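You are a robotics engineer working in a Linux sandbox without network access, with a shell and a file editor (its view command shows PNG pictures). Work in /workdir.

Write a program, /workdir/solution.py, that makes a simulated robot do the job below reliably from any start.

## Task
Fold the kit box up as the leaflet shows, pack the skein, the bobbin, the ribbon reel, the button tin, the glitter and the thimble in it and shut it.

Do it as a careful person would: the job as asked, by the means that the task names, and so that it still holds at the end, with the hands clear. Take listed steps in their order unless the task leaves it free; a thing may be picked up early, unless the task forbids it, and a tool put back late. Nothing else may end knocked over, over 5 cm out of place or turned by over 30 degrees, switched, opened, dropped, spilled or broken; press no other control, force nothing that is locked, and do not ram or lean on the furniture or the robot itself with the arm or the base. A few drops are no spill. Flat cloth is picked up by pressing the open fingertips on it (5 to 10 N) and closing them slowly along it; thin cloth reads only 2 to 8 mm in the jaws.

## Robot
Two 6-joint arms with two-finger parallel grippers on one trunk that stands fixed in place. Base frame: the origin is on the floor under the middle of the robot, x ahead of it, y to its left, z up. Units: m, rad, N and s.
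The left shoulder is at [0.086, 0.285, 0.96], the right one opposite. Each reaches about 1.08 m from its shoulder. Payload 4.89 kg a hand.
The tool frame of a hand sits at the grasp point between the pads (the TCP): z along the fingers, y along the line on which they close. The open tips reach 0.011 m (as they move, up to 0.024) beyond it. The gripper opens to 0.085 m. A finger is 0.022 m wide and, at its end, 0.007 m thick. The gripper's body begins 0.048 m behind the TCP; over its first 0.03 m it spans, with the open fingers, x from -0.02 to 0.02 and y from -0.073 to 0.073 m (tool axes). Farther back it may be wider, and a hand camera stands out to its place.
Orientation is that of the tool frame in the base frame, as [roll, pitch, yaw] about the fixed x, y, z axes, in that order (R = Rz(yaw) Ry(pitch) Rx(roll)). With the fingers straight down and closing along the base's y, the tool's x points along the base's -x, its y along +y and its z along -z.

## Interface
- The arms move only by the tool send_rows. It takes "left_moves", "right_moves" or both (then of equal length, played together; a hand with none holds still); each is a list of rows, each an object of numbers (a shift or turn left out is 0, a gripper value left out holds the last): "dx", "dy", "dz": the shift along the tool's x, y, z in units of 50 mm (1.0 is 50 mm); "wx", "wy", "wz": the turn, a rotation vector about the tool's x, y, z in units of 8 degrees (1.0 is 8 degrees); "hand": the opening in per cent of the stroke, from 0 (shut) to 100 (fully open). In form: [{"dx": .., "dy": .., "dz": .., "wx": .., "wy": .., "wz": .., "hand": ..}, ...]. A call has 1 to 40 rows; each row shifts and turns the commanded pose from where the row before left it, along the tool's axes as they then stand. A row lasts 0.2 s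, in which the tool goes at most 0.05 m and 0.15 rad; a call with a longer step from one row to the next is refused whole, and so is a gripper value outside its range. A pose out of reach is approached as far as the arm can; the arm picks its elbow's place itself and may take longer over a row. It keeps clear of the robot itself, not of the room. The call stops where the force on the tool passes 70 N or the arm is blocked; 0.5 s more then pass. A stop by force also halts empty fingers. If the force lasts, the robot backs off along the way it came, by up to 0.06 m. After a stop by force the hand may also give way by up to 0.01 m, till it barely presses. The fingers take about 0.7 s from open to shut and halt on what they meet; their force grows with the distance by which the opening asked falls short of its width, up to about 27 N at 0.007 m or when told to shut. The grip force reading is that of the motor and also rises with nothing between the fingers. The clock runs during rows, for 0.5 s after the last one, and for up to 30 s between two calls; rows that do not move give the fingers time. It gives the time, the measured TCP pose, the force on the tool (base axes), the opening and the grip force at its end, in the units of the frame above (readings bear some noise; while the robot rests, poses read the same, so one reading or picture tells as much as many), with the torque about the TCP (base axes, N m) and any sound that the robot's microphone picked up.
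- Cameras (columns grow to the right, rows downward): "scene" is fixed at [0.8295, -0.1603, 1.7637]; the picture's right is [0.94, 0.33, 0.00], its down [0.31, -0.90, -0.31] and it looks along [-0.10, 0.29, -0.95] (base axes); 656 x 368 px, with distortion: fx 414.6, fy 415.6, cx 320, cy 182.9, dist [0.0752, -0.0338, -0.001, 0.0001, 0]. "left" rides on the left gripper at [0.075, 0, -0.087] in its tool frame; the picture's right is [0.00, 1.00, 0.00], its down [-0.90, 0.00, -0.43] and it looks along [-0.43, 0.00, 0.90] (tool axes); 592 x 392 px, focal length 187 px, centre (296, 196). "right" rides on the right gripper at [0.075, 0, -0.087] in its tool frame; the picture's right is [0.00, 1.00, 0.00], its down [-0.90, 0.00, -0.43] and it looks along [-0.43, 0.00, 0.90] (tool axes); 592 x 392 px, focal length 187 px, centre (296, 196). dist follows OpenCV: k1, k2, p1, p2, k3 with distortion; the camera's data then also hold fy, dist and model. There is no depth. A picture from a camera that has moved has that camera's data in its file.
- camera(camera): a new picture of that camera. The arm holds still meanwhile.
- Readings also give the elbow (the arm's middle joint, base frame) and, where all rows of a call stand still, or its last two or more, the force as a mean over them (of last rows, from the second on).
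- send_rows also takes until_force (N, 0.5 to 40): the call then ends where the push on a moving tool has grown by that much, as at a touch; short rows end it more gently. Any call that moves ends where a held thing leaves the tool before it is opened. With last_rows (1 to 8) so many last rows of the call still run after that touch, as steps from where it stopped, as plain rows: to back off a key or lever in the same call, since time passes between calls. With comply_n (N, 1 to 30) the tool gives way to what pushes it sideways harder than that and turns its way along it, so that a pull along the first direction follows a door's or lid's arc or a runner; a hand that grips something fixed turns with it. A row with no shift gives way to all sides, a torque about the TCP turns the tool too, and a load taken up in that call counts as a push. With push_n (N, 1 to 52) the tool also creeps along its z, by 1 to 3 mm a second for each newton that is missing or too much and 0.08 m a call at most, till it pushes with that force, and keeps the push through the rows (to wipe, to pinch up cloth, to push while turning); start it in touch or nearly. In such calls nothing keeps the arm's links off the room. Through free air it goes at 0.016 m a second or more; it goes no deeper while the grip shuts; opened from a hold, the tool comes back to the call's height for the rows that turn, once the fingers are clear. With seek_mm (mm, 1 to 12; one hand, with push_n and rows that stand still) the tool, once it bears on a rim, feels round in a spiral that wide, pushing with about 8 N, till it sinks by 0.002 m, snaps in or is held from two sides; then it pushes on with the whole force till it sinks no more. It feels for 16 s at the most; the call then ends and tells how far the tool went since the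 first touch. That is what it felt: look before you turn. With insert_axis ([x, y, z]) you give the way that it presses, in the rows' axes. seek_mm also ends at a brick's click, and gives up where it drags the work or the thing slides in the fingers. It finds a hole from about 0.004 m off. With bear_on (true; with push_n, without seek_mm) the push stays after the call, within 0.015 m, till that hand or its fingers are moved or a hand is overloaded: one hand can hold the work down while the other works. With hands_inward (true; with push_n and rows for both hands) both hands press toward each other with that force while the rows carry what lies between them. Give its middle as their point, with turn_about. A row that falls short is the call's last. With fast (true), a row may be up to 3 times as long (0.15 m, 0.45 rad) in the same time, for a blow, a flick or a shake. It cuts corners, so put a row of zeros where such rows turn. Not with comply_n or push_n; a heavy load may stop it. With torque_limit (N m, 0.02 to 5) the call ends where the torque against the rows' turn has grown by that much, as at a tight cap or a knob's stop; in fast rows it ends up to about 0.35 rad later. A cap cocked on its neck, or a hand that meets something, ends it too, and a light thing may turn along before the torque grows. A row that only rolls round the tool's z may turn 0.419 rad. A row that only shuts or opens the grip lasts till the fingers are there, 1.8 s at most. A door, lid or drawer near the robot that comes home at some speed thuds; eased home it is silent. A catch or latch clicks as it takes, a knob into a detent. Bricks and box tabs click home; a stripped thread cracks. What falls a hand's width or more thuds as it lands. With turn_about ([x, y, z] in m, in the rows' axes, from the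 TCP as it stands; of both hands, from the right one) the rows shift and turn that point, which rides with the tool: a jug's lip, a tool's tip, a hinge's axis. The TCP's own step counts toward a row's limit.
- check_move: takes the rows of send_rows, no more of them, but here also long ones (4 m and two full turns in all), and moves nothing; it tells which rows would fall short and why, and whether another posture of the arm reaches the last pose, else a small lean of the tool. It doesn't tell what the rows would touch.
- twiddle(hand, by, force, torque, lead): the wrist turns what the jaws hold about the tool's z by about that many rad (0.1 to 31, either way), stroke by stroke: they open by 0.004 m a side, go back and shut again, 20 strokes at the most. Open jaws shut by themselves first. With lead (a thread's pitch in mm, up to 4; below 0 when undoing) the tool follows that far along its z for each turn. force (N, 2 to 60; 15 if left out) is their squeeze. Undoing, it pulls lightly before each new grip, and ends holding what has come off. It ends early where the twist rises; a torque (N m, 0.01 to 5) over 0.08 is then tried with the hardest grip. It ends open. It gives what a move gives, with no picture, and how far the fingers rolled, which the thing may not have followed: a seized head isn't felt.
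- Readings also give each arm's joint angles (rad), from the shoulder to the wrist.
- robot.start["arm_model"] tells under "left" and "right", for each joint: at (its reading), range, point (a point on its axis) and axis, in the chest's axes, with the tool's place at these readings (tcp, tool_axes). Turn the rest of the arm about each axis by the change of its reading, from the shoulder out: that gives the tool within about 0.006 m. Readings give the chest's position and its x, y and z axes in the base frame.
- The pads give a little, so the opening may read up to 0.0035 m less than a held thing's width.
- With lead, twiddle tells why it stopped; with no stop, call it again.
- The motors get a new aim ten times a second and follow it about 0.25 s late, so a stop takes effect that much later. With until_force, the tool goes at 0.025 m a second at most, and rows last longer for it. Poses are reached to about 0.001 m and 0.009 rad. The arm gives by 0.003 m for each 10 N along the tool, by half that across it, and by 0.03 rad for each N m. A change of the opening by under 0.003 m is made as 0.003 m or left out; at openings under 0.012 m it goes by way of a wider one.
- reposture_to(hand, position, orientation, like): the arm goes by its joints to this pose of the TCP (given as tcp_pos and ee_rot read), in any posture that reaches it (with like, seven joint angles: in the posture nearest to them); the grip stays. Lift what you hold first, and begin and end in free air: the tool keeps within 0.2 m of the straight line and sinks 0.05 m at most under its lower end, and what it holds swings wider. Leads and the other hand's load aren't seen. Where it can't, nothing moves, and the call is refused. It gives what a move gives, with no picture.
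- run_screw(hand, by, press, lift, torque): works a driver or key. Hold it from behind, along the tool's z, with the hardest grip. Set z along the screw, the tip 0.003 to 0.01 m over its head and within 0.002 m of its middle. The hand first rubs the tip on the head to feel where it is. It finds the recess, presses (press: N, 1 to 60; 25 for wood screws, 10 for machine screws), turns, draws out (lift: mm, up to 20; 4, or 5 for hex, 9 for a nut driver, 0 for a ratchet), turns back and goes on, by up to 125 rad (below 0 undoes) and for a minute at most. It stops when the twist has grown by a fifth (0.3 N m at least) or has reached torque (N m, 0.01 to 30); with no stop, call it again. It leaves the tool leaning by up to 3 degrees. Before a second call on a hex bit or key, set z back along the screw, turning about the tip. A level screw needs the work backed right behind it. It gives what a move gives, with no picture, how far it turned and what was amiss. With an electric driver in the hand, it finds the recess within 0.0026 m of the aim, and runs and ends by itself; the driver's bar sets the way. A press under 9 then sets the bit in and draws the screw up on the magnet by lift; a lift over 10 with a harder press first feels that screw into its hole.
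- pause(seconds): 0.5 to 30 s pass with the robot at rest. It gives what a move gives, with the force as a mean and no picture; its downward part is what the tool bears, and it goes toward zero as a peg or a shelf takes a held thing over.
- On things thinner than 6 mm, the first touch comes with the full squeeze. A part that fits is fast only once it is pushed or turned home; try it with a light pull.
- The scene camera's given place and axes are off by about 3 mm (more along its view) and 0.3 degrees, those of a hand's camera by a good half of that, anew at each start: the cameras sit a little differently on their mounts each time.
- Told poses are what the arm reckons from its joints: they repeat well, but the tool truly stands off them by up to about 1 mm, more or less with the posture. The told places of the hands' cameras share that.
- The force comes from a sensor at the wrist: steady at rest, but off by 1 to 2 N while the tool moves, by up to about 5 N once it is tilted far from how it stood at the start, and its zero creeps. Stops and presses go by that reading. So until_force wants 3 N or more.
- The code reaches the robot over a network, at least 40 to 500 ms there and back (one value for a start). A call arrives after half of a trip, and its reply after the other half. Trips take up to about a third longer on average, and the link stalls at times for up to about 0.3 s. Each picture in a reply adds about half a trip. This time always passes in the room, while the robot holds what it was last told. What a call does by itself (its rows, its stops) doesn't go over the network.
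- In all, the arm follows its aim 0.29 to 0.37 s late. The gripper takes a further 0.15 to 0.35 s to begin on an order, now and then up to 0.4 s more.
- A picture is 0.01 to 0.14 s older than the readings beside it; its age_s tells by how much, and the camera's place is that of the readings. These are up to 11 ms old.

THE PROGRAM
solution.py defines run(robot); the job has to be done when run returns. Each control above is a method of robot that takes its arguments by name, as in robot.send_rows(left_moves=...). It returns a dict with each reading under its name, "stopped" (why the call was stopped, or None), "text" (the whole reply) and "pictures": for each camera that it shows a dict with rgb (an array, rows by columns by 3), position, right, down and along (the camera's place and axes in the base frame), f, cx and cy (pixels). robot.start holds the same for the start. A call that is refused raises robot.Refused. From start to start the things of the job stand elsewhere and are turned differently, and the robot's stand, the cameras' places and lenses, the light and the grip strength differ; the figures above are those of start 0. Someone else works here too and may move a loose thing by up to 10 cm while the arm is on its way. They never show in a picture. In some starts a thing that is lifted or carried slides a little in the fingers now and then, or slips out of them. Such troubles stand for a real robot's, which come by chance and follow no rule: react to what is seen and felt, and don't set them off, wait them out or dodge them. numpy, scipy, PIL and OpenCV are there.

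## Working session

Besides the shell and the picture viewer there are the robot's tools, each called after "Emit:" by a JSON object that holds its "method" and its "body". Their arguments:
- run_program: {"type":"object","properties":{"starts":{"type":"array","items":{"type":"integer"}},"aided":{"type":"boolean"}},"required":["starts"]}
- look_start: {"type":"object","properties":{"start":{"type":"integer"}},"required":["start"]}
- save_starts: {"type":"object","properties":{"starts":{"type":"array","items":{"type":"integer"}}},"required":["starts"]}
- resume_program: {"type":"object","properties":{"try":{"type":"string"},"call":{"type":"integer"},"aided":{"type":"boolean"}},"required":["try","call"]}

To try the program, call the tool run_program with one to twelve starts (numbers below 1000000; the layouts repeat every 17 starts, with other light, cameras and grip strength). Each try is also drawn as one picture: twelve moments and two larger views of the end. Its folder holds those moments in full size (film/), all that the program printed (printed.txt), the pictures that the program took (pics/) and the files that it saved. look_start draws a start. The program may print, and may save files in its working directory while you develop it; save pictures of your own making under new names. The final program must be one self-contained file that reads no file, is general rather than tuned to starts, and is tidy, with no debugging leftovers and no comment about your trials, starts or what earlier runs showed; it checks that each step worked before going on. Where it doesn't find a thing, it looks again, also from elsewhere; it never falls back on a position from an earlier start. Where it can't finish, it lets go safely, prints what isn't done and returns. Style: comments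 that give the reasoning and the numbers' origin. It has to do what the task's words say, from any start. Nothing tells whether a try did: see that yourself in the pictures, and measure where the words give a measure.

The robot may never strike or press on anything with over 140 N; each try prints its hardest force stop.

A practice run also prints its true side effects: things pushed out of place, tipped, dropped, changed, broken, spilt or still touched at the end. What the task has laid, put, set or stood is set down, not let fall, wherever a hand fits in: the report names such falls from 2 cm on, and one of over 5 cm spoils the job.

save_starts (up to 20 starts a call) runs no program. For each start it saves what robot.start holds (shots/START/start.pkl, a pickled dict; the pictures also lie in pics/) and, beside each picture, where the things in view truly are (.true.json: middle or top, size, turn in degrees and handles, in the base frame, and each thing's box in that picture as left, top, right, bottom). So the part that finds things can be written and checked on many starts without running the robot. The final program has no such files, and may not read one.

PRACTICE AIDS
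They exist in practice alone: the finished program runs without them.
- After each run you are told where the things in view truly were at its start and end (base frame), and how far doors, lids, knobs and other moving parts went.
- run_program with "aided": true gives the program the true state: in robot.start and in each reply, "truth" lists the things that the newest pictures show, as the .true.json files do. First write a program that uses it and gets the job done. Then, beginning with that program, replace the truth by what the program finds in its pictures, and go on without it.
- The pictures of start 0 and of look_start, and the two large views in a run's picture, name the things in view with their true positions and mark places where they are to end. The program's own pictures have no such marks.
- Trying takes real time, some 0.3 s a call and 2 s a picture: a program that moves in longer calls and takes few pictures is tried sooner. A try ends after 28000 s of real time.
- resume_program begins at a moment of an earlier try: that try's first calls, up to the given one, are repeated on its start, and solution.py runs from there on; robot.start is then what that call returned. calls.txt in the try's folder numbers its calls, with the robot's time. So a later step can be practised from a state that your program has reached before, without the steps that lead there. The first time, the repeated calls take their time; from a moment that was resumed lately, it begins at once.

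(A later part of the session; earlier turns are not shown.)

View /workdir/tmp/a.png

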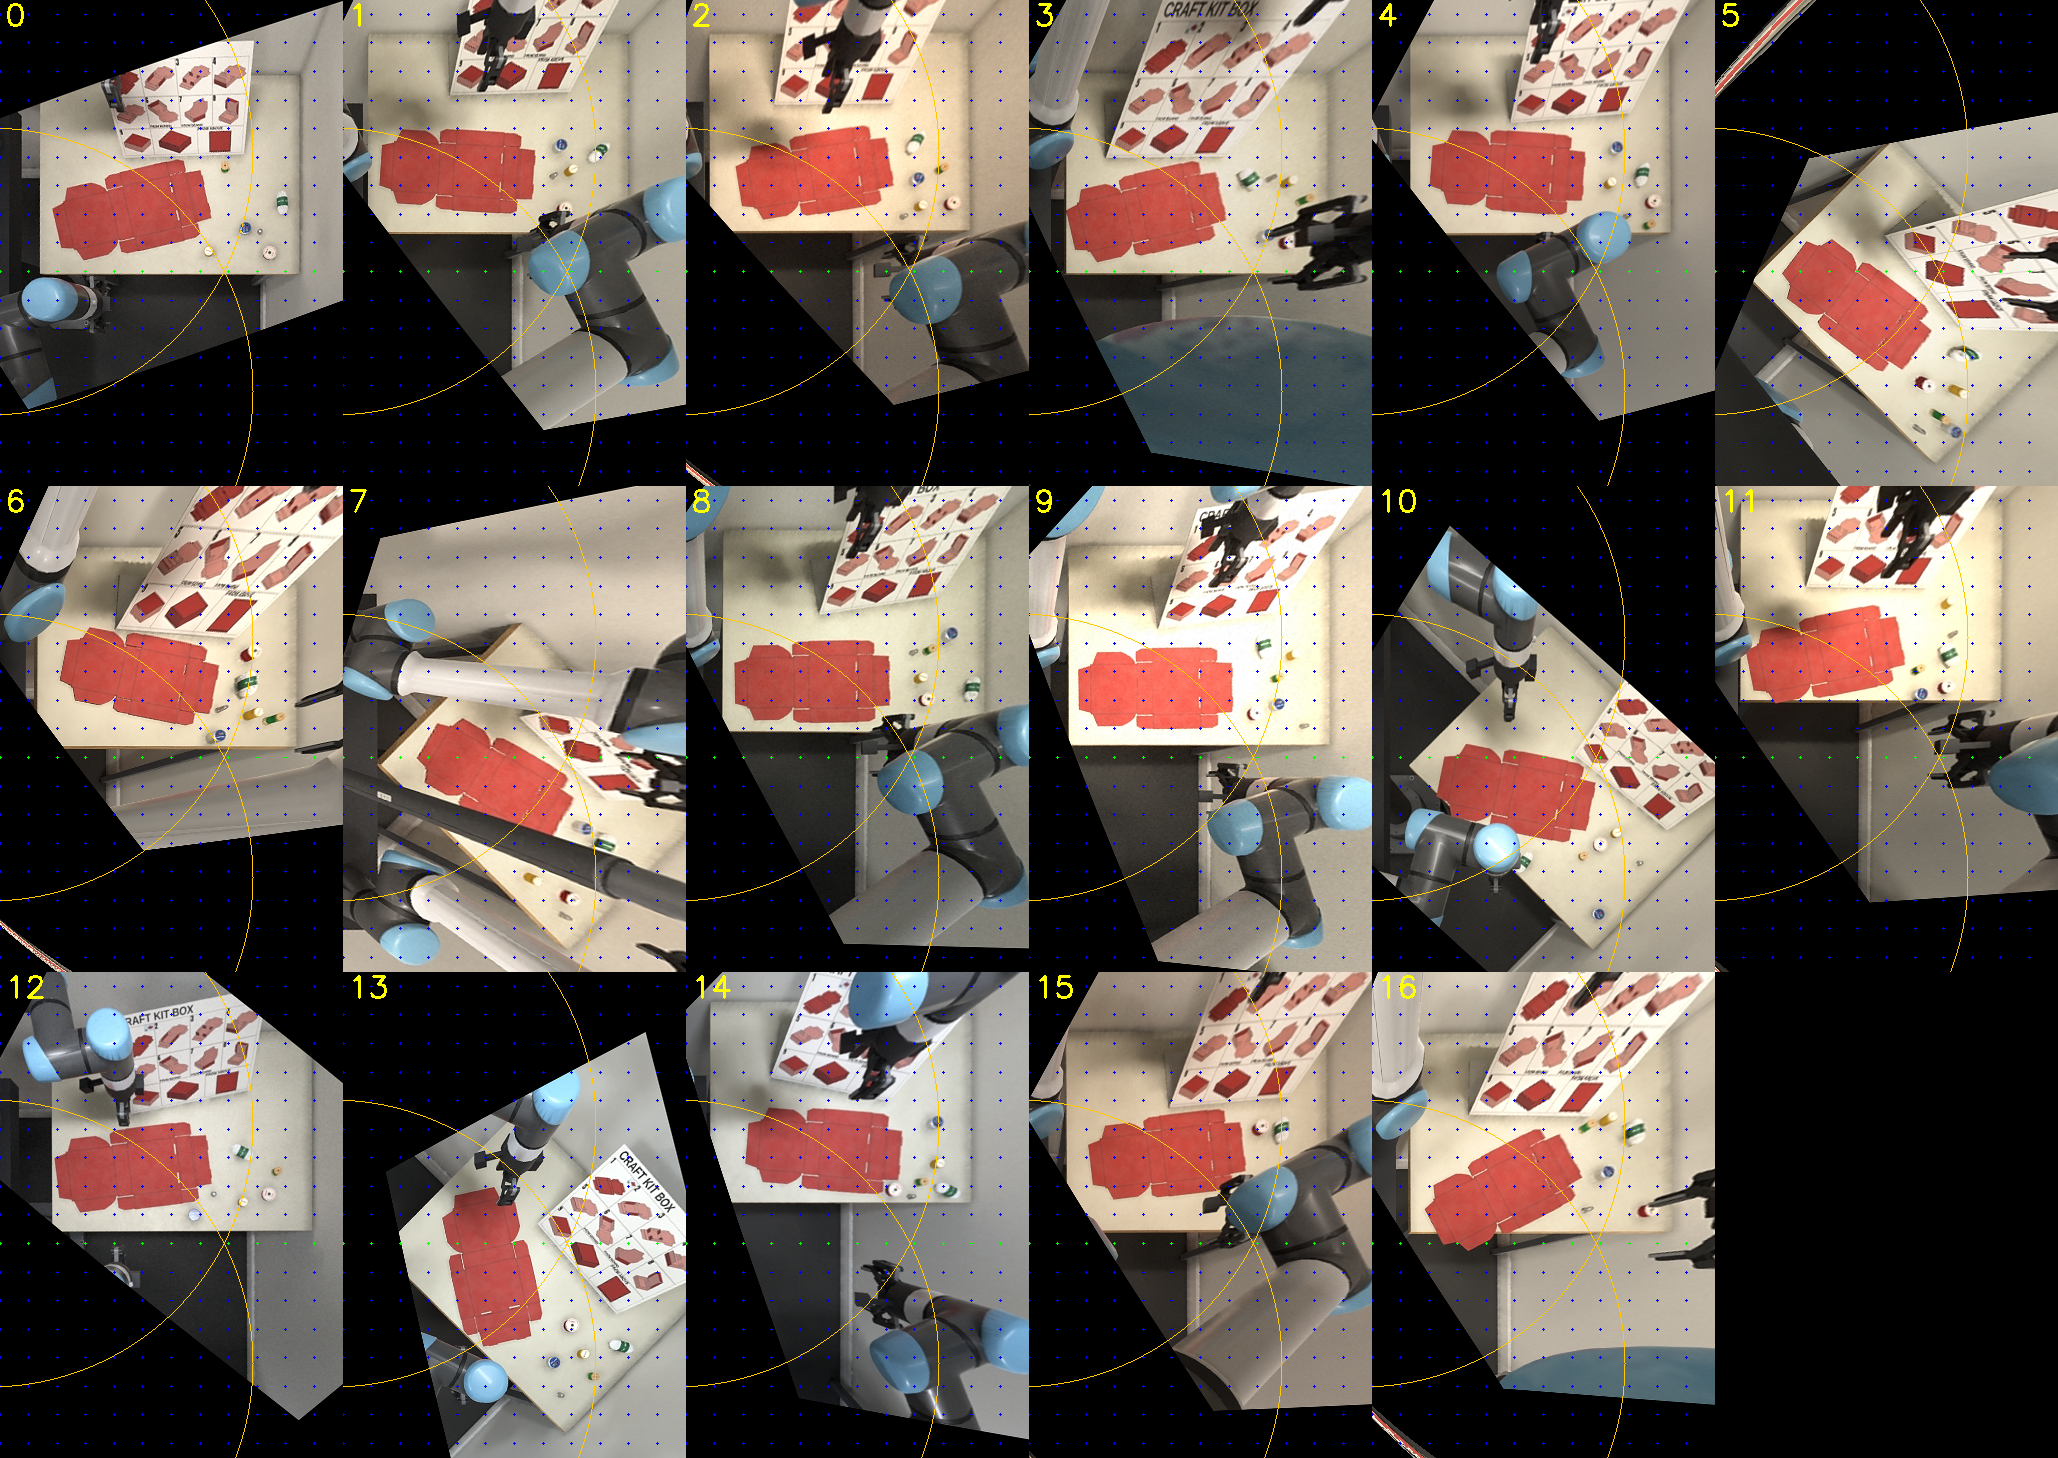

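```bash
cd /workdir; cat > lib0.py <<'EOF'
import numpy as np, cv2, math, pickle
from scipy.spatial.transform import Rotation as Rot
np.set_printoptions(suppress=True,precision=1,linewidth=200)
def unit(v):
    v=np.asarray(v,float); return v/np.linalg.norm(v)
def rot(axis,deg): return Rot.from_rotvec(unit(axis)*np.radians(deg)).as_matrix()
def tool(cam_deg,lean_to=0,lean=0):
    """fingers down, camera toward azimuth cam_deg; wrist leaning toward azimuth lean_to"""
    x=rot([0,0,1],cam_deg)[:,0]; z=np.array([0,0,-1.]); R=np.column_stack([x,np.cross(z,x),z])
    return rot(rot([0,0,1],lean_to)[:,1],lean)@R
class Bot:
    def __init__(s,robot,o=(0.626,0.231),yaw=13.2):
        s.r=robot; s.last=robot.start; s.o=np.array([o[0],o[1],0.74]); s.B=rot([0,0,1],yaw); s.n=0
    def pose(s,h):
        "tip pose, box frame, mm"
        R=Rot.from_euler('xyz',s.last[h+'_ee_rot']).as_matrix(); p=np.array(s.last[h+'_tcp_pos'])
        return s.B.T@(p-s.o)*1000, s.B.T@R
    def tip(s,h,off=(0,0,24)):
        p,R=s.pose(h); return p+R@np.array(off)
    def F(s,h): return s.B.T@np.array(s.last[h+'_ft_force'])
    def rows(s,p,R,p1,R1,step=40,turn=0.13):
        rv=Rot.from_matrix(R.T@R1).as_rotvec()
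        n=max(1,math.ceil(np.linalg.norm(p1-p)/step),math.ceil(np.linalg.norm(rv)/turn))
        out=[]
        for i in range(n):
            Ri=R@Rot.from_rotvec(rv*i/n).as_matrix()
            d=Ri.T@((p1-p)/n)/50; w=np.degrees(rv/n)/8
            out.append(dict(dx=d[0],dy=d[1],dz=d[2],wx=w[0],wy=w[1],wz=w[2]))
        return out
    def send(s,h,rows,**kw):
        for i in range(0,len(rows),40):
            s.last=s.r.send_rows(**{h+'_moves':[{k:float(v) for k,v in r.items()} for r in rows[i:i+40]]},**kw); s.n+=1
        return s.last
    def say(s,h,tag='',off=(0,0,24)):
        ex=[l for l in s.last['text'].split('\n') if not l.startswith(('left','right','chest','time_s'))]
        print(s.n,tag,h,'tip',s.tip(h,off),'F',s.F(h),'w',s.last[h+'_width'],s.last['stopped'] or '',ex or '')
    def path(s,h,pts,hand=None,step=40,off=(0,0,24),tag='',**kw):
        p,R=s.pose(h); rows=[]
        for q in pts:
            if isinstance(q,tuple) and len(q)==2: p1,R1=q
            else: p1,R1=q,R
            p1=np.array(p1,float)-R1@np.array(off,float)
            rows+=s.rows(p,R,p1,R1,step); p,R=p1,R1
        if hand is not None: rows[0]['hand']=hand
        s.send(h,rows,**kw); s.say(h,tag,off)
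    def go(s,h,p1,R1=None,**kw):
        s.path(h,[(p1,s.pose(h)[1] if R1 is None else R1)],**kw)
    def by(s,h,d,step=40,hand=None,tag='',**kw):
        p,R=s.pose(h); rows=s.rows(p,R,p+np.array(d,float),R,step)
        if hand is not None: rows[0]['hand']=hand
        s.send(h,rows,**kw); s.say(h,tag)
    def look(s,c):
        r=s.r.camera(camera=c); s.n+=1
        T=r.get('truth') or []
        if isinstance(T,dict): T=T.get('things',T)
        out=[]
        for t in T:
            if 'now' in t: out.append(f"{t['name'][8:]}={t['now']:.0f}")
            elif t['name']=='kit box': out.append(f"BOX {s.B.T@(np.array(t['centre'])-s.o)*1000} yaw{t['yaw']} tilt{t['tilt']}")
        print(s.n,'look',c,'; '.join(out)); return r
EOF
cat lib0.py > solution.py
cat >> solution.py <<'EOF'
def run(robot):
    b=Bot(robot)
    L,R='left','right'
    b.go(L,[0,40,200],tool(135,90,15),hand=0)
    b.go(L,[0,40,15])
    b.by(L,[0,0,-20],until_force=5,step=3)
    b.by(L,[0,0,0],tag='zero')
    b.by(L,[0,0,-2],tag='2 deeper')
    b.by(L,[0,0,0],tag='zero')
    b.by(L,[0,0,0],tag='zero')
    b.by(L,[0,0,0],push_n=20,bear_on=True,tag='bear')
    b.go(R,[0,-165,100],tool(-90),hand=0)
    b.go(R,[0,-165,15])
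    b.by(R,[0,0,-20],until_force=4,step=3)
    b.by(R,[0,0,0],tag='zero')
    b.by(R,[0,0,1],tag='up')
    b.look(R)
    b.by(R,[0,20,0],until_force=4,step=2)
    b.by(R,[0,0,0],tag='zero')
    b.say(L)
    b.look(R)
    b.by(R,[0,1,0],tag='more')
    b.by(R,[0,0,4],tag='up',step=2)
    b.look(R)
    b.by(R,[0,1,6],tag='up',step=2)
    b.look(R)
    b.by(R,[0,3,8],tag='up',step=2)
    b.look(R)
    b.look('scene')
EOF
```

```text
(no output)
```

Emit:
{"method": "run_program", "body": {"starts": [0], "aided": true}}

```text
start 0: the program ran to its end; ended at 29 s after 25 calls; force stops 0; side effects: kit box is still touched; picture: runs/003_start0/film.png
truly, at the start (base frame, m): kit box middle [0.626, 0.231, 0.741], turned 103.0 degrees; skein middle [1.079, 0.239, 0.756], turned -86.0 degrees; kit box inside top [0.625, 0.231, 0.743], turned 103.0 degrees; bobbin middle [0.88, 0.362, 0.753], turned 143.0 degrees; ribbon reel middle [1.035, 0.065, 0.749], turned 67.0 degrees; button tin middle [0.951, 0.15, 0.75], turned -91.0 degrees; glitter middle [0.825, 0.07, 0.752], turned -24.0 degrees; thimble middle [1.004, 0.141, 0.751], turned 42.0 degrees; leaflet middle [0.735, 0.502, 0.873], turned 2.0 degrees; kit box left back ear middle [0.544, 0.092, 0.741], turned to 0.0 degrees (shut 90.0, open 0.0); kit box right side middle [0.6, 0.345, 0.741], turned to 0.0 degrees (shut 90.0, open 0.0); kit box left lid wing middle [0.433, 0.077, 0.741], turned to 0.0 degrees (shut 90.0, open 0.0); kit box right front ear middle [0.71, 0.371, 0.741], turned to -0.0 degrees (shut 90.0, open 0.0); kit box right back ear middle [0.491, 0.32, 0.741], turned to 0.0 degrees (shut 90.0, open 0.0); kit box left side middle [0.653, 0.117, 0.741], turned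 to 0.0 degrees (shut 90.0, open 0.0); kit box front wall middle [0.736, 0.257, 0.741], turned to -0.0 degrees (shut 90.0, open 0.0)
truly, at the end (base frame, m): kit box middle [0.627, 0.231, 0.741], turned 103.0 degrees; skein middle [1.079, 0.239, 0.756], turned -86.0 degrees; kit box inside top [0.625, 0.231, 0.743], turned 103.0 degrees; bobbin middle [0.88, 0.362, 0.753], turned 143.0 degrees; ribbon reel middle [1.035, 0.065, 0.749], turned 67.0 degrees; button tin middle [0.951, 0.15, 0.75], turned -91.0 degrees; glitter middle [0.825, 0.07, 0.752], turned -24.0 degrees; thimble middle [1.004, 0.141, 0.751], turned 42.0 degrees; kit box left side middle [0.653, 0.117, 0.742], turned to 0.9 degrees (shut 90.0, open 0.0); kit box right side middle [0.6, 0.345, 0.741], turned to 0.0 degrees (shut 90.0, open 0.0); kit box left back ear middle [0.544, 0.092, 0.742], turned to 0.0 degrees (shut 90.0, open 0.0); kit box left front ear middle [0.763, 0.143, 0.742], turned to -0.0 degrees (shut 90.0, open 0.0); kit box front wall middle [0.736, 0.256, 0.742], turned to 0.0 degrees (shut 90.0, open 0.0); kit box back wall middle [0.517, 0.206, 0.741], turned to 0.0 degrees (shut 90.0, open 0.0); kit box right back ear middle [0.491, 0.32, 0.742], turned to 0.0 degrees (shut 90.0, open 0.0); kit box right front ear middle [0.71, 0.371, 0.742], turned to 0.0 degrees (shut 90.0, open 0.0)
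truly, parts that move: kit box left back ear turns from 90 (shut) to 0 (open) degrees: 0 at the start, 0 to 0 on the way, 0 at the end; kit box right side turns from 90 (shut) to 0 (open) degrees: 0 at the start, 0 to 0 on the way, 0 at the end; kit box left lid wing turns from 90 (shut) to 0 (open) degrees: 0 at the start, 0 to 0 on the way, 0 at the end; kit box right front ear turns from 90 (shut) to 0 (open) degrees: -0 at the start, -0 to -0 on the way, 0 at the end; kit box right back ear turns from 90 (shut) to 0 (open) degrees: 0 at the start, 0 to 0 on the way, 0 at the end; kit box left side turns from 90 (shut) to 0 (open) degrees: 0 at the start, 0 to 3.1 on the way, 0.9 at the end; kit box front wall turns from 90 (shut) to 0 (open) degrees: -0 at the start, -0 to -0 on the way, 0 at the end; kit box back wall turns from 90 (shut) to 0 (open) degrees: -0 at the start, -0 to -0 on the way, 0 at the end
.7] w 0.0  
9  right tip [   0.2 -164.8  100.8] F [-0.3 -0.4  0.8] w 0.0  
10  right tip [   0.1 -165.6   15. ] F [ 0.4 -0.2  0.7] w 0.0  
11  right tip [  -0.6 -165.7   -0.3] F [-0.6 -0.5  0.6] w 0.0 stopped in row 7 (right hand): the force on the tool changed by as much as was asked; the commanded pose now lies on the row's line, as far along as the tool got ["stopped in row 7 (right hand): the force on the tool changed by as much as was asked; the commanded pose now lies on the row's line, as far along as the tool got"]
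12 zero right tip [  -0.  -165.4   -0.3] F [-0.6 -0.6  2. ] w 0.0  
13 up right tip [  -0.  -165.4   -0.3] F [-0.7 -0.4  2.2] w 0.0  
14 look right BOX [0. 0. 1.] yaw103.0 tilt0; left side=0; right side=0; front wall=0; back wall=0; left back ear=0; left front ear=-0; right back ear=0; right front ear=0
15  right tip [   0.2 -153.2   -0.1] F [ 0.2 -0.8  0.4] w 0.0 stopped in row 9 (right hand): the force on the tool changed by as much as was asked; the commanded pose now lies on the row's line, as far along as the tool got ["stopped in row 9 (right hand): the force on the tool changed by as much as was asked; the commanded pose now lies on the row's line, as far along as the tool got"]
16 zero right tip [   0.2 -153.2    0. ] F [ 0.2 -0.5  0.3] w 0.0  
16  left tip [ 0.8 39.4  4.6] F [-4.6  2.4 19.3] w 0.0  
17 look right BOX [ 1.  -0.2  1. ] yaw103.0 tilt0; left side=0; right side=0; left back ear=0; left front ear=-0; front wall=0; back wall=0; right back ear=0; right front ear=0
18 more right tip [   0.7 -153.    -0.1] F [ 0.1 -2.5  0.2] w 0.0  
19 up right tip [   0.4 -153.2    3.7] F [ 0.2 -2.8 -1. ] w 0.0  
20 look right BOX [ 1.  -0.2  1. ] yaw103.0 tilt0; left side=3; right side=0; left front ear=-0; left back ear=0; front wall=0; back wall=0; right back ear=0; right front ear=0
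21 up right tip [   0.3 -150.9    9.9] F [ 0.3 -0.7  0.4] w 0.0  
22 look right BOX [ 1.  -0.2  1. ] yaw103.0 tilt0; left side=1; right side=0; left front ear=-0; left back ear=0; front wall=0; back wall=0; right back ear=0; right front ear=0
23 up right tip [   0.3 -148.    17.8] F [-0.4 -0.2 -0.1] w 0.0  
24 look right BOX [ 1.  -0.2  1. ] yaw103.0 tilt0; left side=1; right side=0; left back ear=0; left front ear=-0; front wall=0; back wall=0; right back ear=0; right front ear=0
25 look scene BOX [ 1.  -0.2  1. ] yaw103.0 tilt0; left side=1; right side=0; left back ear=0; left front ear=-0; front wall=0; back wall=0; right back ear=0; right front ear=0
```

```bash
cd /workdir; head -12 runs/003_start0/printed.txt | cut -c1-200; ls runs/003_start0/pics | grep png; cat > mont.py <<'EOF'
import sys,glob,cv2,numpy as np
# mont.py run cols scale names...
run=glob.glob(f'/workdir/runs/{sys.argv[1]}*')[0]; cols=int(sys.argv[2]); sc=float(sys.argv[3])
fs=sorted(glob.glob(run+'/pics/*.png'))
fs=[f for f in fs if '/000_' not in f]
sel=sys.argv[4:]
if sel and sel[0].startswith('last'): fs=fs[-int(sel[0][4:]):]
elif sel and ':' in sel[0]: a,b=sel[0].split(':'); fs=fs[int(a or 0):(int(b) if b else None)]
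elif sel: fs=[fs[int(i)] for i in sel]
ims=[]
for f in fs:
    im=cv2.imread(f); c=np.zeros((392,656 if any('scene' in g for g in fs) else 592,3),np.uint8); c[:im.shape[0],:im.shape[1]]=im
    c=cv2.resize(c,None,fx=sc,fy=sc,interpolation=cv2.INTER_CUBIC if sc>1 else cv2.INTER_AREA)
    cv2.putText(c,f.split('/')[-1][:-4],(4,16),0,0.55,(0,255,255),1); ims.append(c)
while len(ims)%cols: ims.append(ims[0]*0)
cv2.imwrite('/workdir/tmp/a.png',np.vstack([np.hstack(ims[i:i+cols]) for i in range(0,len(ims),cols)]))
EOF
python3 mont.py 003 2 1 0 1 2 5
```

```text
1  left tip [ -0.7  39.4 199.9] F [-0.3 -0.2  0.8] w 0.0  
2  left tip [ 0.8 39.5 15.4] F [-0.3 -0.2  0.8] w 0.0  
3  left tip [ 0.3 39.8  5. ] F [-0.8 -0.5  2.5] w 0.0 stopped in row 6 (left hand): the force on the tool changed by as much as was asked; the commanded pose now lies on the row's line, as far along a
4 zero left tip [ 0.3 39.8  5.1] F [-0.8 -0.5  2. ] w 0.0  
5 2 deeper left tip [ 0.3 39.9  4.7] F [-1.4 -0.4  5.6] w 0.0  
6 zero left tip [ 0.3 39.9  4.7] F [-1.6 -0.3  5.4] w 0.0  
7 zero left tip [ 0.3 39.9  4.7] F [-1.4 -0.6  5.3] w 0.0  
8 bear left tip [ 0.5 39.6  4.7] F [-4.5  2.9 15.7] w 0.0  
9  right tip [   0.2 -164.8  100.8] F [-0.3 -0.4  0.8] w 0.0  
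10  right tip [   0.1 -165.6   15. ] F [ 0.4 -0.2  0.7] w 0.0  
11  right tip [  -0.6 -165.7   -0.3] F [-0.6 -0.5  0.6] w 0.0 stopped in row 7 (right hand): the force on the tool changed by as much as was asked; the commanded pose now lies on the row's line, as fa
12 zero right tip [  -0.  -165.4   -0.3] F [-0.6 -0.6  2. ] w 0.0  
000_left.png
000_right.png
000_scene.png
017_right.png
020_right.png
024_right.png
026_right.png
028_right.png
029_scene.png
```

View /workdir/tmp/a.png

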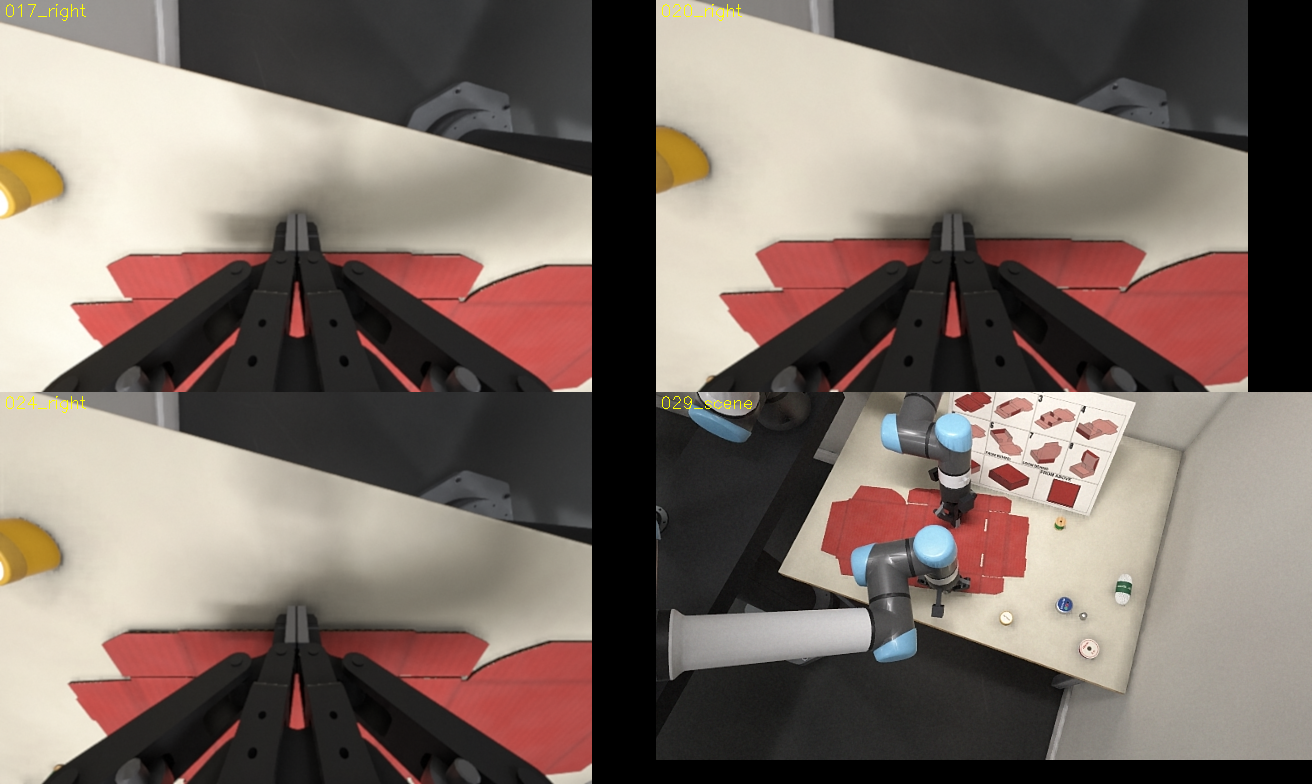

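```bash
cd /workdir; cat > lib0.py <<'EOF'
import numpy as np, cv2, math, pickle
from scipy.spatial.transform import Rotation as Rot
np.set_printoptions(suppress=True,precision=1,linewidth=200)
def unit(v):
    v=np.asarray(v,float); return v/np.linalg.norm(v)
def rot(axis,deg): return Rot.from_rotvec(unit(axis)*np.radians(deg)).as_matrix()
def tool(cam_deg,lean_to=0,lean=0):
    """fingers down, camera toward azimuth cam_deg; wrist leaning toward azimuth lean_to"""
    x=rot([0,0,1],cam_deg)[:,0]; z=np.array([0,0,-1.]); R=np.column_stack([x,np.cross(z,x),z])
    return rot(rot([0,0,1],lean_to)[:,1],lean)@R
def sin(d): return math.sin(math.radians(d))
def cos(d): return math.cos(math.radians(d))
class Bot:
    def __init__(s,robot,o=(0.626,0.231),yaw=13.2):
        s.r=robot; s.last=robot.start; s.o=np.array([o[0],o[1],0.74]); s.B=rot([0,0,1],yaw); s.n=0
        if 'left_tcp_pos' not in s.last: s.last=robot.pause(seconds=0.5)
        s.cmd={h:s.pose(h) for h in ('left','right')}
    def pose(s,h):
        R=Rot.from_euler('xyz',s.last[h+'_ee_rot']).as_matrix(); p=np.array(s.last[h+'_tcp_pos'])
        return s.B.T@(p-s.o)*1000, s.B.T@R
    def tip(s,h,off=(0,0,24)):
        p,R=s.pose(h); return p+R@np.array(off)
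    def F(s,h): return s.B.T@np.array(s.last[h+'_ft_force'])
    def rows(s,p,R,p1,R1,step=40,turn=0.13):
        rv=Rot.from_matrix(R.T@R1).as_rotvec()
        n=max(1,math.ceil(np.linalg.norm(p1-p)/step),math.ceil(np.linalg.norm(rv)/turn))
        out=[]
        for i in range(n):
            Ri=R@Rot.from_rotvec(rv*i/n).as_matrix()
            d=Ri.T@((p1-p)/n)/50; w=np.degrees(rv/n)/8
            out.append(dict(dx=d[0],dy=d[1],dz=d[2],wx=w[0],wy=w[1],wz=w[2]))
        return out
    def send(s,h,rows,end,**kw):
        for i in range(0,len(rows),40):
            s.last=s.r.send_rows(**{h+'_moves':[{k:float(v) for k,v in r.items()} for r in rows[i:i+40]]},**kw); s.n+=1
            if s.last['stopped']: break
        s.cmd[h]=s.pose(h) if s.last['stopped'] or 'push_n' in kw else end
        return s.last
    def say(s,h,tag='',off=(0,0,24)):
        ex=[l[:150] for l in s.last['text'].split('\n') if not l.startswith(('left','right','chest','time_s')) and 'as much as was asked' not in l]
        print(s.n,tag,h[0],'tip',s.tip(h,off),'F',s.F(h),'w',s.last[h+'_width'],'STOP' if s.last['stopped'] else '',ex or '')
    def path(s,h,pts,hand=None,step=40,off=(0,0,24),tag='',**kw):
        p,R=s.cmd[h]; rows=[]
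        for q in pts:
            if isinstance(q,tuple) and len(q)==2: p1,R1=q
            else: p1,R1=q,R
            p1=np.array(p1,float)-R1@np.array(off,float)
            rows+=s.rows(p,R,p1,R1,step); p,R=p1,R1
        if hand is not None: rows[0]['hand']=hand
        s.send(h,rows,(p,R),**kw)
        if tag is not None: s.say(h,tag,off)
    def go(s,h,p1,R1=None,**kw):
        s.path(h,[(p1,s.cmd[h][1] if R1 is None else R1)],**kw)
    def by(s,h,d,step=40,hand=None,tag='',**kw):
        p,R=s.cmd[h]; e=(p+np.array(d,float),R); rows=s.rows(p,R,*e,step)
        if hand is not None: rows[0]['hand']=hand
        s.send(h,rows,e,**kw)
        if tag is not None: s.say(h,tag)
    def look(s,c,only=None):
        r=s.r.camera(camera=c); s.n+=1
        T=r.get('truth') or []
        if isinstance(T,dict): T=T.get('things',T)
        out=[]
        for t in T:
            if 'now' in t and abs(t['now'])>0.6: out.append(f"{t['name'][8:]}={t['now']:.0f}")
            elif t['name']=='kit box': out.append(f"BOX {s.B.T@(np.array(t['centre'])-s.o)*1000} y{t['yaw']} t{t['tilt']}")
        print(s.n,'look',c,'; '.join(out)); return r
L,R='left','right'
EOF
cat lib0.py > solution.py
cat >> solution.py <<'EOF'
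def run(robot):
    b=Bot(robot)
    b.go(L,[0,40,200],tool(135,90,15),hand=0,tag=None)
    b.go(L,[0,40,8],tag=None)
    b.by(L,[0,0,0],push_n=20,bear_on=True,tag='bear')
    b.go(R,[0,-165,100],tool(-90),hand=0,tag=None)
    b.go(R,[0,-160,15],tag=None)
    b.go(R,[0,-160,-0.3],step=5)
    b.go(R,[0,-149,-0.3],step=3)
    def arc(t,pen): return [0,-91.5-50.7*cos(t)-1.5*sin(t)-11+pen,50.7*sin(t)-0.3-t/10]
    for t in (5,10,20,30,45,60):
        b.go(R,arc(t,4),step=3,tag=f'arc{t}')
        if t in (10,30,60): b.look(R)
    b.by(R,[0,-30,0]); b.look(R)
    def push(t,r=38): return [0,-91.5-r*cos(t)-1.5*sin(t)-11,1.5+r*sin(t)-1.5*cos(t)]
    for tt in (90,110,130,150):
        b.path(R,[push(t) for t in range(90,tt+1,10)],step=6,tag=f'push{tt}'); b.look(R)
        b.path(R,[push(t) for t in range(tt,89,-10)]+[[0,-135,38]],step=10); b.look(R)
    robot.pause(seconds=20); b.look(R)
    b.look('scene')
EOF
```

```text
(no output)
```

Emit:
{"method": "run_program", "body": {"starts": [0], "aided": true}}

```text
start 0: the program ran to its end; ended at 67 s after 37 calls; force stops 0; side effects: kit box is still touched; picture: runs/004_start0/film.png
truly, at the start (base frame, m): kit box middle [0.626, 0.231, 0.741], turned 103.0 degrees; skein middle [1.079, 0.239, 0.756], turned -86.0 degrees; kit box inside top [0.625, 0.231, 0.743], turned 103.0 degrees; bobbin middle [0.88, 0.362, 0.753], turned 143.0 degrees; ribbon reel middle [1.035, 0.065, 0.749], turned 67.0 degrees; button tin middle [0.951, 0.15, 0.75], turned -91.0 degrees; glitter middle [0.825, 0.07, 0.752], turned -24.0 degrees; thimble middle [1.004, 0.141, 0.751], turned 42.0 degrees; leaflet middle [0.735, 0.502, 0.873], turned 2.0 degrees; kit box left back ear middle [0.544, 0.092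, 0.741], turned to 0.0 degrees (shut 90.0, open 0.0); kit box right side middle [0.6, 0.345, 0.741], turned to 0.0 degrees (shut 90.0, open 0.0); kit box left lid wing middle [0.433, 0.077, 0.741], turned to 0.0 degrees (shut 90.0, open 0.0); kit box right front ear middle [0.71, 0.371, 0.741], turned to -0.0 degrees (shut 90.0, open 0.0); kit box right back ear middle [0.491, 0.32, 0.741], turned to 0.0 degrees (shut 90.0, open 0.0); kit box left side middle [0.653, 0.117, 0.741], turned to 0.0 degrees (shut 90.0, open 0.0); kit box front wall middle [0.736, 0.257, 0.741], turned to -0.0 degrees (shut 90.0, open 0.0)
truly, at the end (base frame, m): kit box middle [0.628, 0.231, 0.741], turned 103.0 degrees; skein middle [1.079, 0.239, 0.756], turned -86.0 degrees; kit box inside top [0.626, 0.23, 0.743], turned 103.0 degrees; bobbin middle [0.88, 0.362, 0.753], turned 143.0 degrees; ribbon reel middle [1.035, 0.065, 0.749], turned 67.0 degrees; button tin middle [0.951, 0.15, 0.75], turned -91.0 degrees; glitter middle [0.825, 0.07, 0.752], turned -24.0 degrees; thimble middle [1.004, 0.141, 0.751], turned 42.0 degrees; kit box left side middle [0.654, 0.117, 0.742], turned to 0.1 degrees (shut 90.0, open 0.0); kit box right side middle [0.601, 0.345, 0.742], turned to 0.1 degrees (shut 90.0, open 0.0); kit box back wall middle [0.518, 0.205, 0.741], turned to 0.1 degrees (shut 90.0, open 0.0); kit box front wall middle [0.737, 0.256, 0.742], turned to 0.0 degrees (shut 90.0, open 0.0); kit box left back ear middle [0.545, 0.091, 0.742], turned to 0.0 degrees (shut 90.0, open 0.0); kit box left front ear middle [0.764, 0.142, 0.742], turned to -0.0 degrees (shut 90.0, open 0.0); kit box right back ear middle [0.492, 0.319, 0.742], turned to 0.1 degrees (shut 90.0, open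 0.0); kit box right front ear middle [0.711, 0.37, 0.742], turned to 0.0 degrees (shut 90.0, open 0.0)
truly, parts that move: kit box left back ear turns from 90 (shut) to 0 (open) degrees: 0 at the start, 0 to 0 on the way, 0 at the end; kit box right side turns from 90 (shut) to 0 (open) degrees: 0 at the start, 0 to 0.1 on the way, 0.1 at the end; kit box left lid wing turns from 90 (shut) to 0 (open) degrees: 0 at the start, 0 to 0 on the way, 0 at the end; kit box right front ear turns from 90 (shut) to 0 (open) degrees: -0 at the start, -0 to -0 on the way, 0 at the end; kit box right back ear turns from 90 (shut) to 0 (open) degrees: 0 at the start, 0 to 0.1 on the way, 0.1 at the end; kit box left side turns from 90 (shut) to 0 (open) degrees: 0 at the start, 0 to 7.7 on the way, 0.1 at the end; kit box front wall turns from 90 (shut) to 0 (open) degrees: -0 at the start, -0 to -0 on the way, 0 at the end; kit box back wall turns from 90 (shut) to 0 (open) degrees: -0 at the start, -0 to 0.1 on the way, 0.1 at the end
3 bear l tip [-0.2 39.6  4.6] F [-1.9  1.8  7.3] w 0.0  
6  r tip [  -0.4 -160.1    0.7] F [-0.1 -0.1  0.4] w 0.0  
7  r tip [   0.4 -153.5    0.5] F [ -0.7 -12.2   0.2] w 0.0  
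8 arc5 r tip [   0.5 -153.2    4.1] F [  0.1 -10.2  -1. ] w 0.0  
9 arc10 r tip [   0.4 -152.6    7.3] F [ 0.5 -9.7 -1.7] w 0.0  
10 look right BOX [ 1.  -0.2  1. ] y103.0 t0; left side=8
11 arc20 r tip [  -0.6 -146.6   15.6] F [-0.2 -0.7  0.4] w 0.0  
12 arc30 r tip [  -0.5 -143.6   23.1] F [-0.  -0.2 -0.1] w 0.0  
13 look right BOX [ 1.  -0.2  1. ] y103.0 t0
14 arc45 r tip [  -0.4 -135.9   32.4] F [-0.4 -0.2  0. ] w 0.0  
15 arc60 r tip [  -0.2 -124.6   38.4] F [-0.2 -0.7  0.3] w 0.0  
16 look right BOX [ 1.  -0.2  1. ] y103.0 t0
17  r tip [  -0.5 -155.1   38.6] F [-0.2  0.1  0.1] w 0.0  
18 look right BOX [ 1.  -0.2  1. ] y103.0 t0
19 push90 r tip [  -0.4 -103.4   40.3] F [-0.2 -0.7 -0.1] w 0.0  
20 look right BOX [ 1.  -0.2  1. ] y103.0 t0
21  r tip [  -0.5 -134.9   38.5] F [-0.1 -0.5  0.2] w 0.0  
22 look right BOX [ 1.  -0.2  1. ] y103.0 t0
23 push110 r tip [  0.1 -90.9  38. ] F [ 0.1 -0.   0.2] w 0.0  
24 look right BOX [ 1.  -0.2  1. ] y103.0 t0
25  r tip [  -0.5 -134.9   38.5] F [-0.3  0.1  0.1] w 0.0  
26 look right BOX [ 1.  -0.2  1. ] y103.0 t0
27 push130 r tip [ -0.7 -79.   30.9] F [-0.1 -0.3  0.5] w 0.0  
28 look right BOX [ 1.  -0.2  1. ] y103.0 t0
29  r tip [  -0.6 -134.8   38.4] F [-0.4  0.1  0.3] w 0.0  
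30 look right BOX [ 1.  -0.2  1. ] y103.0 t0
31 push150 r tip [ -0.2 -70.4  21.3] F [-0.2 -0.3  0.7] w 0.0  
32 look right BOX [ 1.  -0.2  1. ] y103.0 t0
33  r tip [  -0.4 -135.2   37.7] F [-0.3  0.2  0.7] w 0.0  
34 look right BOX [ 1.  -0.2  1. ] y103.0 t0
35 look right BOX [ 1.9 -0.5  1. ] y103.0 t0
36 look scene BOX [ 1.9 -0.5  1. ] y103.0 t0
```

```bash
cd /workdir; cat $(ls -d runs/* | tail -1)/printed.txt | cut -c1-200
```

```text
3 bear l tip [-0.2 39.6  4.6] F [-1.9  1.8  7.3] w 0.0  
6  r tip [  -0.4 -160.1    0.7] F [-0.1 -0.1  0.4] w 0.0  
7  r tip [   0.4 -153.5    0.5] F [ -0.7 -12.2   0.2] w 0.0  
8 arc5 r tip [   0.5 -153.2    4.1] F [  0.1 -10.2  -1. ] w 0.0  
9 arc10 r tip [   0.4 -152.6    7.3] F [ 0.5 -9.7 -1.7] w 0.0  
10 look right BOX [ 1.  -0.2  1. ] y103.0 t0; left side=8
11 arc20 r tip [  -0.6 -146.6   15.6] F [-0.2 -0.7  0.4] w 0.0  
12 arc30 r tip [  -0.5 -143.6   23.1] F [-0.  -0.2 -0.1] w 0.0  
13 look right BOX [ 1.  -0.2  1. ] y103.0 t0
14 arc45 r tip [  -0.4 -135.9   32.4] F [-0.4 -0.2  0. ] w 0.0  
15 arc60 r tip [  -0.2 -124.6   38.4] F [-0.2 -0.7  0.3] w 0.0  
16 look right BOX [ 1.  -0.2  1. ] y103.0 t0
17  r tip [  -0.5 -155.1   38.6] F [-0.2  0.1  0.1] w 0.0  
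18 look right BOX [ 1.  -0.2  1. ] y103.0 t0
19 push90 r tip [  -0.4 -103.4   40.3] F [-0.2 -0.7 -0.1] w 0.0  
20 look right BOX [ 1.  -0.2  1. ] y103.0 t0
21  r tip [  -0.5 -134.9   38.5] F [-0.1 -0.5  0.2] w 0.0  
22 look right BOX [ 1.  -0.2  1. ] y103.0 t0
23 push110 r tip [  0.1 -90.9  38. ] F [ 0.1 -0.   0.2] w 0.0  
24 look right BOX [ 1.  -0.2  1. ] y103.0 t0
25  r tip [  -0.5 -134.9   38.5] F [-0.3  0.1  0.1] w 0.0  
26 look right BOX [ 1.  -0.2  1. ] y103.0 t0
27 push130 r tip [ -0.7 -79.   30.9] F [-0.1 -0.3  0.5] w 0.0  
28 look right BOX [ 1.  -0.2  1. ] y103.0 t0
29  r tip [  -0.6 -134.8   38.4] F [-0.4  0.1  0.3] w 0.0  
30 look right BOX [ 1.  -0.2  1. ] y103.0 t0
31 push150 r tip [ -0.2 -70.4  21.3] F [-0.2 -0.3  0.7] w 0.0  
32 look right BOX [ 1.  -0.2  1. ] y103.0 t0
33  r tip [  -0.4 -135.2   37.7] F [-0.3  0.2  0.7] w 0.0  
34 look right BOX [ 1.  -0.2  1. ] y103.0 t0
35 look right BOX [ 1.9 -0.5  1. ] y103.0 t0
36 look scene BOX [ 1.9 -0.5  1. ] y103.0 t0
```

```bash
cd /workdir; cat lib0.py > solution.py
cat >> solution.py <<'EOF'
def run(robot):
    b=Bot(robot)
    b.go(L,[0,40,200],tool(135,90,15),hand=0,tag=None)
    b.go(L,[0,40,8],tag=None)
    b.by(L,[0,0,0],push_n=35,bear_on=True,tag='bear')
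    b.go(R,[0,-165,100],tool(-90),hand=0,tag=None)
    b.go(R,[0,-160,15],tag=None)
    b.go(R,[0,-160,-2],step=5)
    b.go(R,[0,-146,-1.5],step=3)
    def arc(t,pen): return [0,-91.5-50.7*cos(t)-1.5*sin(t)-11+pen*cos(t),1.5+50.7*sin(t)-1.5*cos(t)-pen*sin(t)-0.5]
    for t in (4,8,12,16,20,25,30,40,50,60):
        b.go(R,arc(t,7),step=3,tag=f'arc{t}')
        if t in (20,40,60): b.look(R)
    b.say(L)
    b.by(R,[0,-30,0]); b.look(R)
    def push(t,r=38): return [0,-91.5-r*cos(t)-1.5*sin(t)-11,1.5+r*sin(t)-1.5*cos(t)]
    b.go(R,[0,-160,5])
    b.go(R,[0,-140,5],step=5)
    for tt in (90,110,130,150):
        b.path(R,[push(t) for t in range(70 if tt==90 else 90,tt+1,10)],step=6,tag=f'push{tt}'); b.look(R)
        b.path(R,[push(t) for t in range(tt,89,-10)]+[[0,-145,38]],step=10,tag=None); b.look(R)
    robot.pause(seconds=20); b.look(R)
    b.look('scene')
EOF
cat > p.sh <<'EOF'
cd /workdir; d=$(ls -dt runs/* | head -1); echo $d; cut -c1-${W:-220} $d/printed.txt | tail -${1:-200}; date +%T
EOF
chmod +x p.sh
```

```text
(no output)
```

Emit:
{"method": "run_program", "body": {"starts": [0], "aided": true}}

```text
start 0: the program ran to its end; ended at 76 s after 43 calls; force stops 0; side effects: kit box is still touched; picture: runs/005_start0/film.png
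truly, at the start (base frame, m): kit box middle [0.626, 0.231, 0.741], turned 103.0 degrees; skein middle [1.079, 0.239, 0.756], turned -86.0 degrees; kit box inside top [0.625, 0.231, 0.743], turned 103.0 degrees; bobbin middle [0.88, 0.362, 0.753], turned 143.0 degrees; ribbon reel middle [1.035, 0.065, 0.749], turned 67.0 degrees; button tin middle [0.951, 0.15, 0.75], turned -91.0 degrees; glitter middle [0.825, 0.07, 0.752], turned -24.0 degrees; thimble middle [1.004, 0.141, 0.751], turned 42.0 degrees; leaflet middle [0.735, 0.502, 0.873], turned 2.0 degrees; kit box left back ear middle [0.544, 0.092, 0.741], turned to 0.0 degrees (shut 90.0, open 0.0); kit box right side middle [0.6, 0.345, 0.741], turned to 0.0 degrees (shut 90.0, open 0.0); kit box left lid wing middle [0.433, 0.077, 0.741], turned to 0.0 degrees (shut 90.0, open 0.0); kit box right front ear middle [0.71, 0.371, 0.741], turned to -0.0 degrees (shut 90.0, open 0.0); kit box right back ear middle [0.491, 0.32, 0.741], turned to 0.0 degrees (shut 90.0, open 0.0); kit box left side middle [0.653, 0.117, 0.741], turned to 0.0 degrees (shut 90.0, open 0.0); kit box front wall middle [0.736, 0.257, 0.741], turned to -0.0 degrees (shut 90.0, open 0.0)
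truly, at the end (base frame, m): kit box middle [0.629, 0.23, 0.741], turned 103.0 degrees; skein middle [1.079, 0.239, 0.756], turned -86.0 degrees; kit box inside top [0.627, 0.229, 0.743], turned 103.0 degrees; bobbin middle [0.88, 0.362, 0.753], turned 143.0 degrees; ribbon reel middle [1.035, 0.065, 0.749], turned 67.0 degrees; button tin middle [0.951, 0.15, 0.75], turned -91.0 degrees; glitter middle [0.825, 0.07, 0.752], turned -24.0 degrees; thimble middle [1.004, 0.141, 0.751], turned 42.0 degrees; kit box left side middle [0.654, 0.123, 0.759], turned to 43.5 degrees (shut 90.0, open 0.0); kit box right side middle [0.602, 0.344, 0.742], turned to 0.1 degrees (shut 90.0, open 0.0); kit box left back ear middle [0.545, 0.097, 0.759], turned to 0.0 degrees (shut 90.0, open 0.0); kit box back wall middle [0.519, 0.204, 0.741], turned to 0.1 degrees (shut 90.0, open 0.0); kit box front wall middle [0.738, 0.256, 0.742], turned to 0.0 degrees (shut 90.0, open 0.0); kit box left front ear middle [0.763, 0.148, 0.759], turned to -0.0 degrees (shut 90.0, open 0.0); kit box right back ear middle [0.493, 0.318, 0.742], turned to 0.1 degrees (shut 90.0, open 0.0); kit box right front ear middle [0.711, 0.369, 0.742], turned to 0.0 degrees (shut 90.0, open 0.0)
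truly, parts that move: kit box left back ear turns from 90 (shut) to 0 (open) degrees: 0 at the start, 0 to 0 on the way, 0 at the end; kit box right side turns from 90 (shut) to 0 (open) degrees: 0 at the start, 0 to 0.1 on the way, 0.1 at the end; kit box left lid wing turns from 90 (shut) to 0 (open) degrees: 0 at the start, 0 to 0 on the way, 0 at the end; kit box right front ear turns from 90 (shut) to 0 (open) degrees: -0 at the start, -0 to -0 on the way, 0 at the end; kit box right back ear turns from 90 (shut) to 0 (open) degrees: 0 at the start, 0 to 0.1 on the way, 0.1 at the end; kit box left side turns from 90 (shut) to 0 (open) degrees: 0 at the start, 0 to 87.8 on the way, 43.5 at the end; kit box front wall turns from 90 (shut) to 0 (open) degrees: -0 at the start, -0 to -0 on the way, 0 at the end; kit box back wall turns from 90 (shut) to 0 (open) degrees: -0 at the start, -0 to 0.1 on the way, 0.1 at the end
3 bear l tip [-0.  39.4  4.5] F [-2.   2.4  8.2] w 0.0  
6  r tip [   0.2 -160.4   -0.3] F [-0.2  0.1  1.1] w 0.0  
7  r tip [  -0.1 -154.1   -0.2] F [ -2.5 -18.5   3.8] w 0.0  
8 arc4 r tip [   0.1 -153.8    1.9] F [ -0.9 -18.2  -0.2] w 0.0  
9 arc8 r tip [  -0.1 -153.5    4.4] F [ -0.6 -17.5   0.1] w 0.0  
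10 arc12 r tip [   0.1 -153.     7.8] F [ -0.7 -17.7  -0.8] w 0.0  
11 arc16 r tip [   0.3 -152.6   10.7] F [ -0.7 -17.5  -0.7] w 0.0  
12 arc20 r tip [   0.4 -151.4   13.7] F [ -0.4 -17.7  -0.4] w 0.0  
13 look right BOX [ 1.  -0.2  1. ] y103.0 t0; left side=16
14 arc25 r tip [   0.4 -150.3   18.2] F [ -1.2 -18.1   1.7] w 0.0  
15 arc30 r tip [   0.4 -148.4   22.6] F [ -1.  -17.8   3.1] w 0.0  
16 arc40 r tip [   0.6 -144.1   30.3] F [ -2.5 -17.4   6.5] w 0.0  
17 look right BOX [ 1.  -0.2  1. ] y103.0 t0; left side=37
18 arc50 r tip [   0.5 -138.2   37.3] F [ -3.2 -15.2   8.9] w 0.0  
19 arc60 r tip [   0.6 -130.3   43.4] F [ -3.3 -12.6  10.8] w 0.0  
20 look right BOX [ 1.9 -0.5  1. ] y103.0 t0; left side=58
20  l tip [ 1.  38.8  4.3] F [-4.5  9.6 32.7] w 0.0  
21  r tip [  -0.3 -155.9   39. ] F [0.3 0.5 0.4] w 0.0  
22 look right BOX [ 1.9 -0.5  1. ] y103.0 t0; left side=26
23  r tip [   0.1 -160.8    5.5] F [-0.1  0.1  0.6] w 0.0  
24  r tip [   0.2 -147.8    9.3] F [ -3.  -18.5   8.2] w 0.0  
25 push90 r tip [  -0.2 -106.4   39. ] F [-1.6 -3.5 -0.8] w 0.0  
26 look right BOX [ 1.9 -0.5  1. ] y103.0 t0; left side=88
28 look right BOX [ 1.9 -0.5  1. ] y103.0 t0; left side=44
29 push110 r tip [  0.3 -90.9  38.7] F [ 0.3 -0.7  0. ] w 0.0  
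30 look right BOX [ 1.9 -0.5  1. ] y103.0 t0; left side=44
32 look right BOX [ 1.9 -0.5  1. ] y103.0 t0; left side=44
33 push130 r tip [  0.1 -79.5  31.7] F [ 0.1 -0.4  0.6] w 0.0  
34 look right BOX [ 1.7 -1.4  1. ] y103.0 t0; left side=44
36 look right BOX [ 1.7 -1.4  1. ] y103.0 t0; left side=44
37 push150 r tip [ -0.5 -70.1  21.7] F [-0.3 -0.1  0.9] w 0.0  
38 look right BOX [ 1.7 -1.4  1. ] y103.0 t0; left side=44
40 look right BOX [ 1.7 -1.4  1. ] y103.0 t0; left side=44
41 look right BOX [ 2.7 -1.7  1. ] y103.0 t0; left side=44
42 look scene BOX [ 2.7 -1.7  1. ] y103.0 t0; left side=44
```

```bash
cd /workdir; cat lib0.py > solution.py
cat >> solution.py <<'EOF'
def run(robot):
    b=Bot(robot)
    def push(t):
        if t<90: return [0,-91.5-50.7*cos(t)-1.5*sin(t)-11,1.5+50.7*sin(t)-1.5*cos(t)-9]
        r=41.7
        return [0,-91.5-r*cos(t)-1.5*sin(t)-11,1.5+r*sin(t)-1.5*cos(t)]
    def fold(t0,tt,hold=0):
        b.path(R,[np.array(push(t0))+[0,-12,0]]+[push(t) for t in range(t0,tt+1,5)],step=8,tag=f'push{tt}')
        if hold: b.last=robot.pause(seconds=hold); b.say(R,'held')
        b.look(R)
        b.path(R,[push(t) for t in range(tt,t0,-10)]+[np.array(push(t0))+[0,-15,0]],step=10,tag=None); b.look(R)
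    fold(25,90)
    fold(35,90,25)
    fold(35,90)
    fold(35,120)
    fold(45,150)
    fold(55,165)
    fold(55,180)
    robot.pause(seconds=25); b.look(R)
    fold(55,180,20)
    b.look('scene')
EOF
```

```text
(no output)
```

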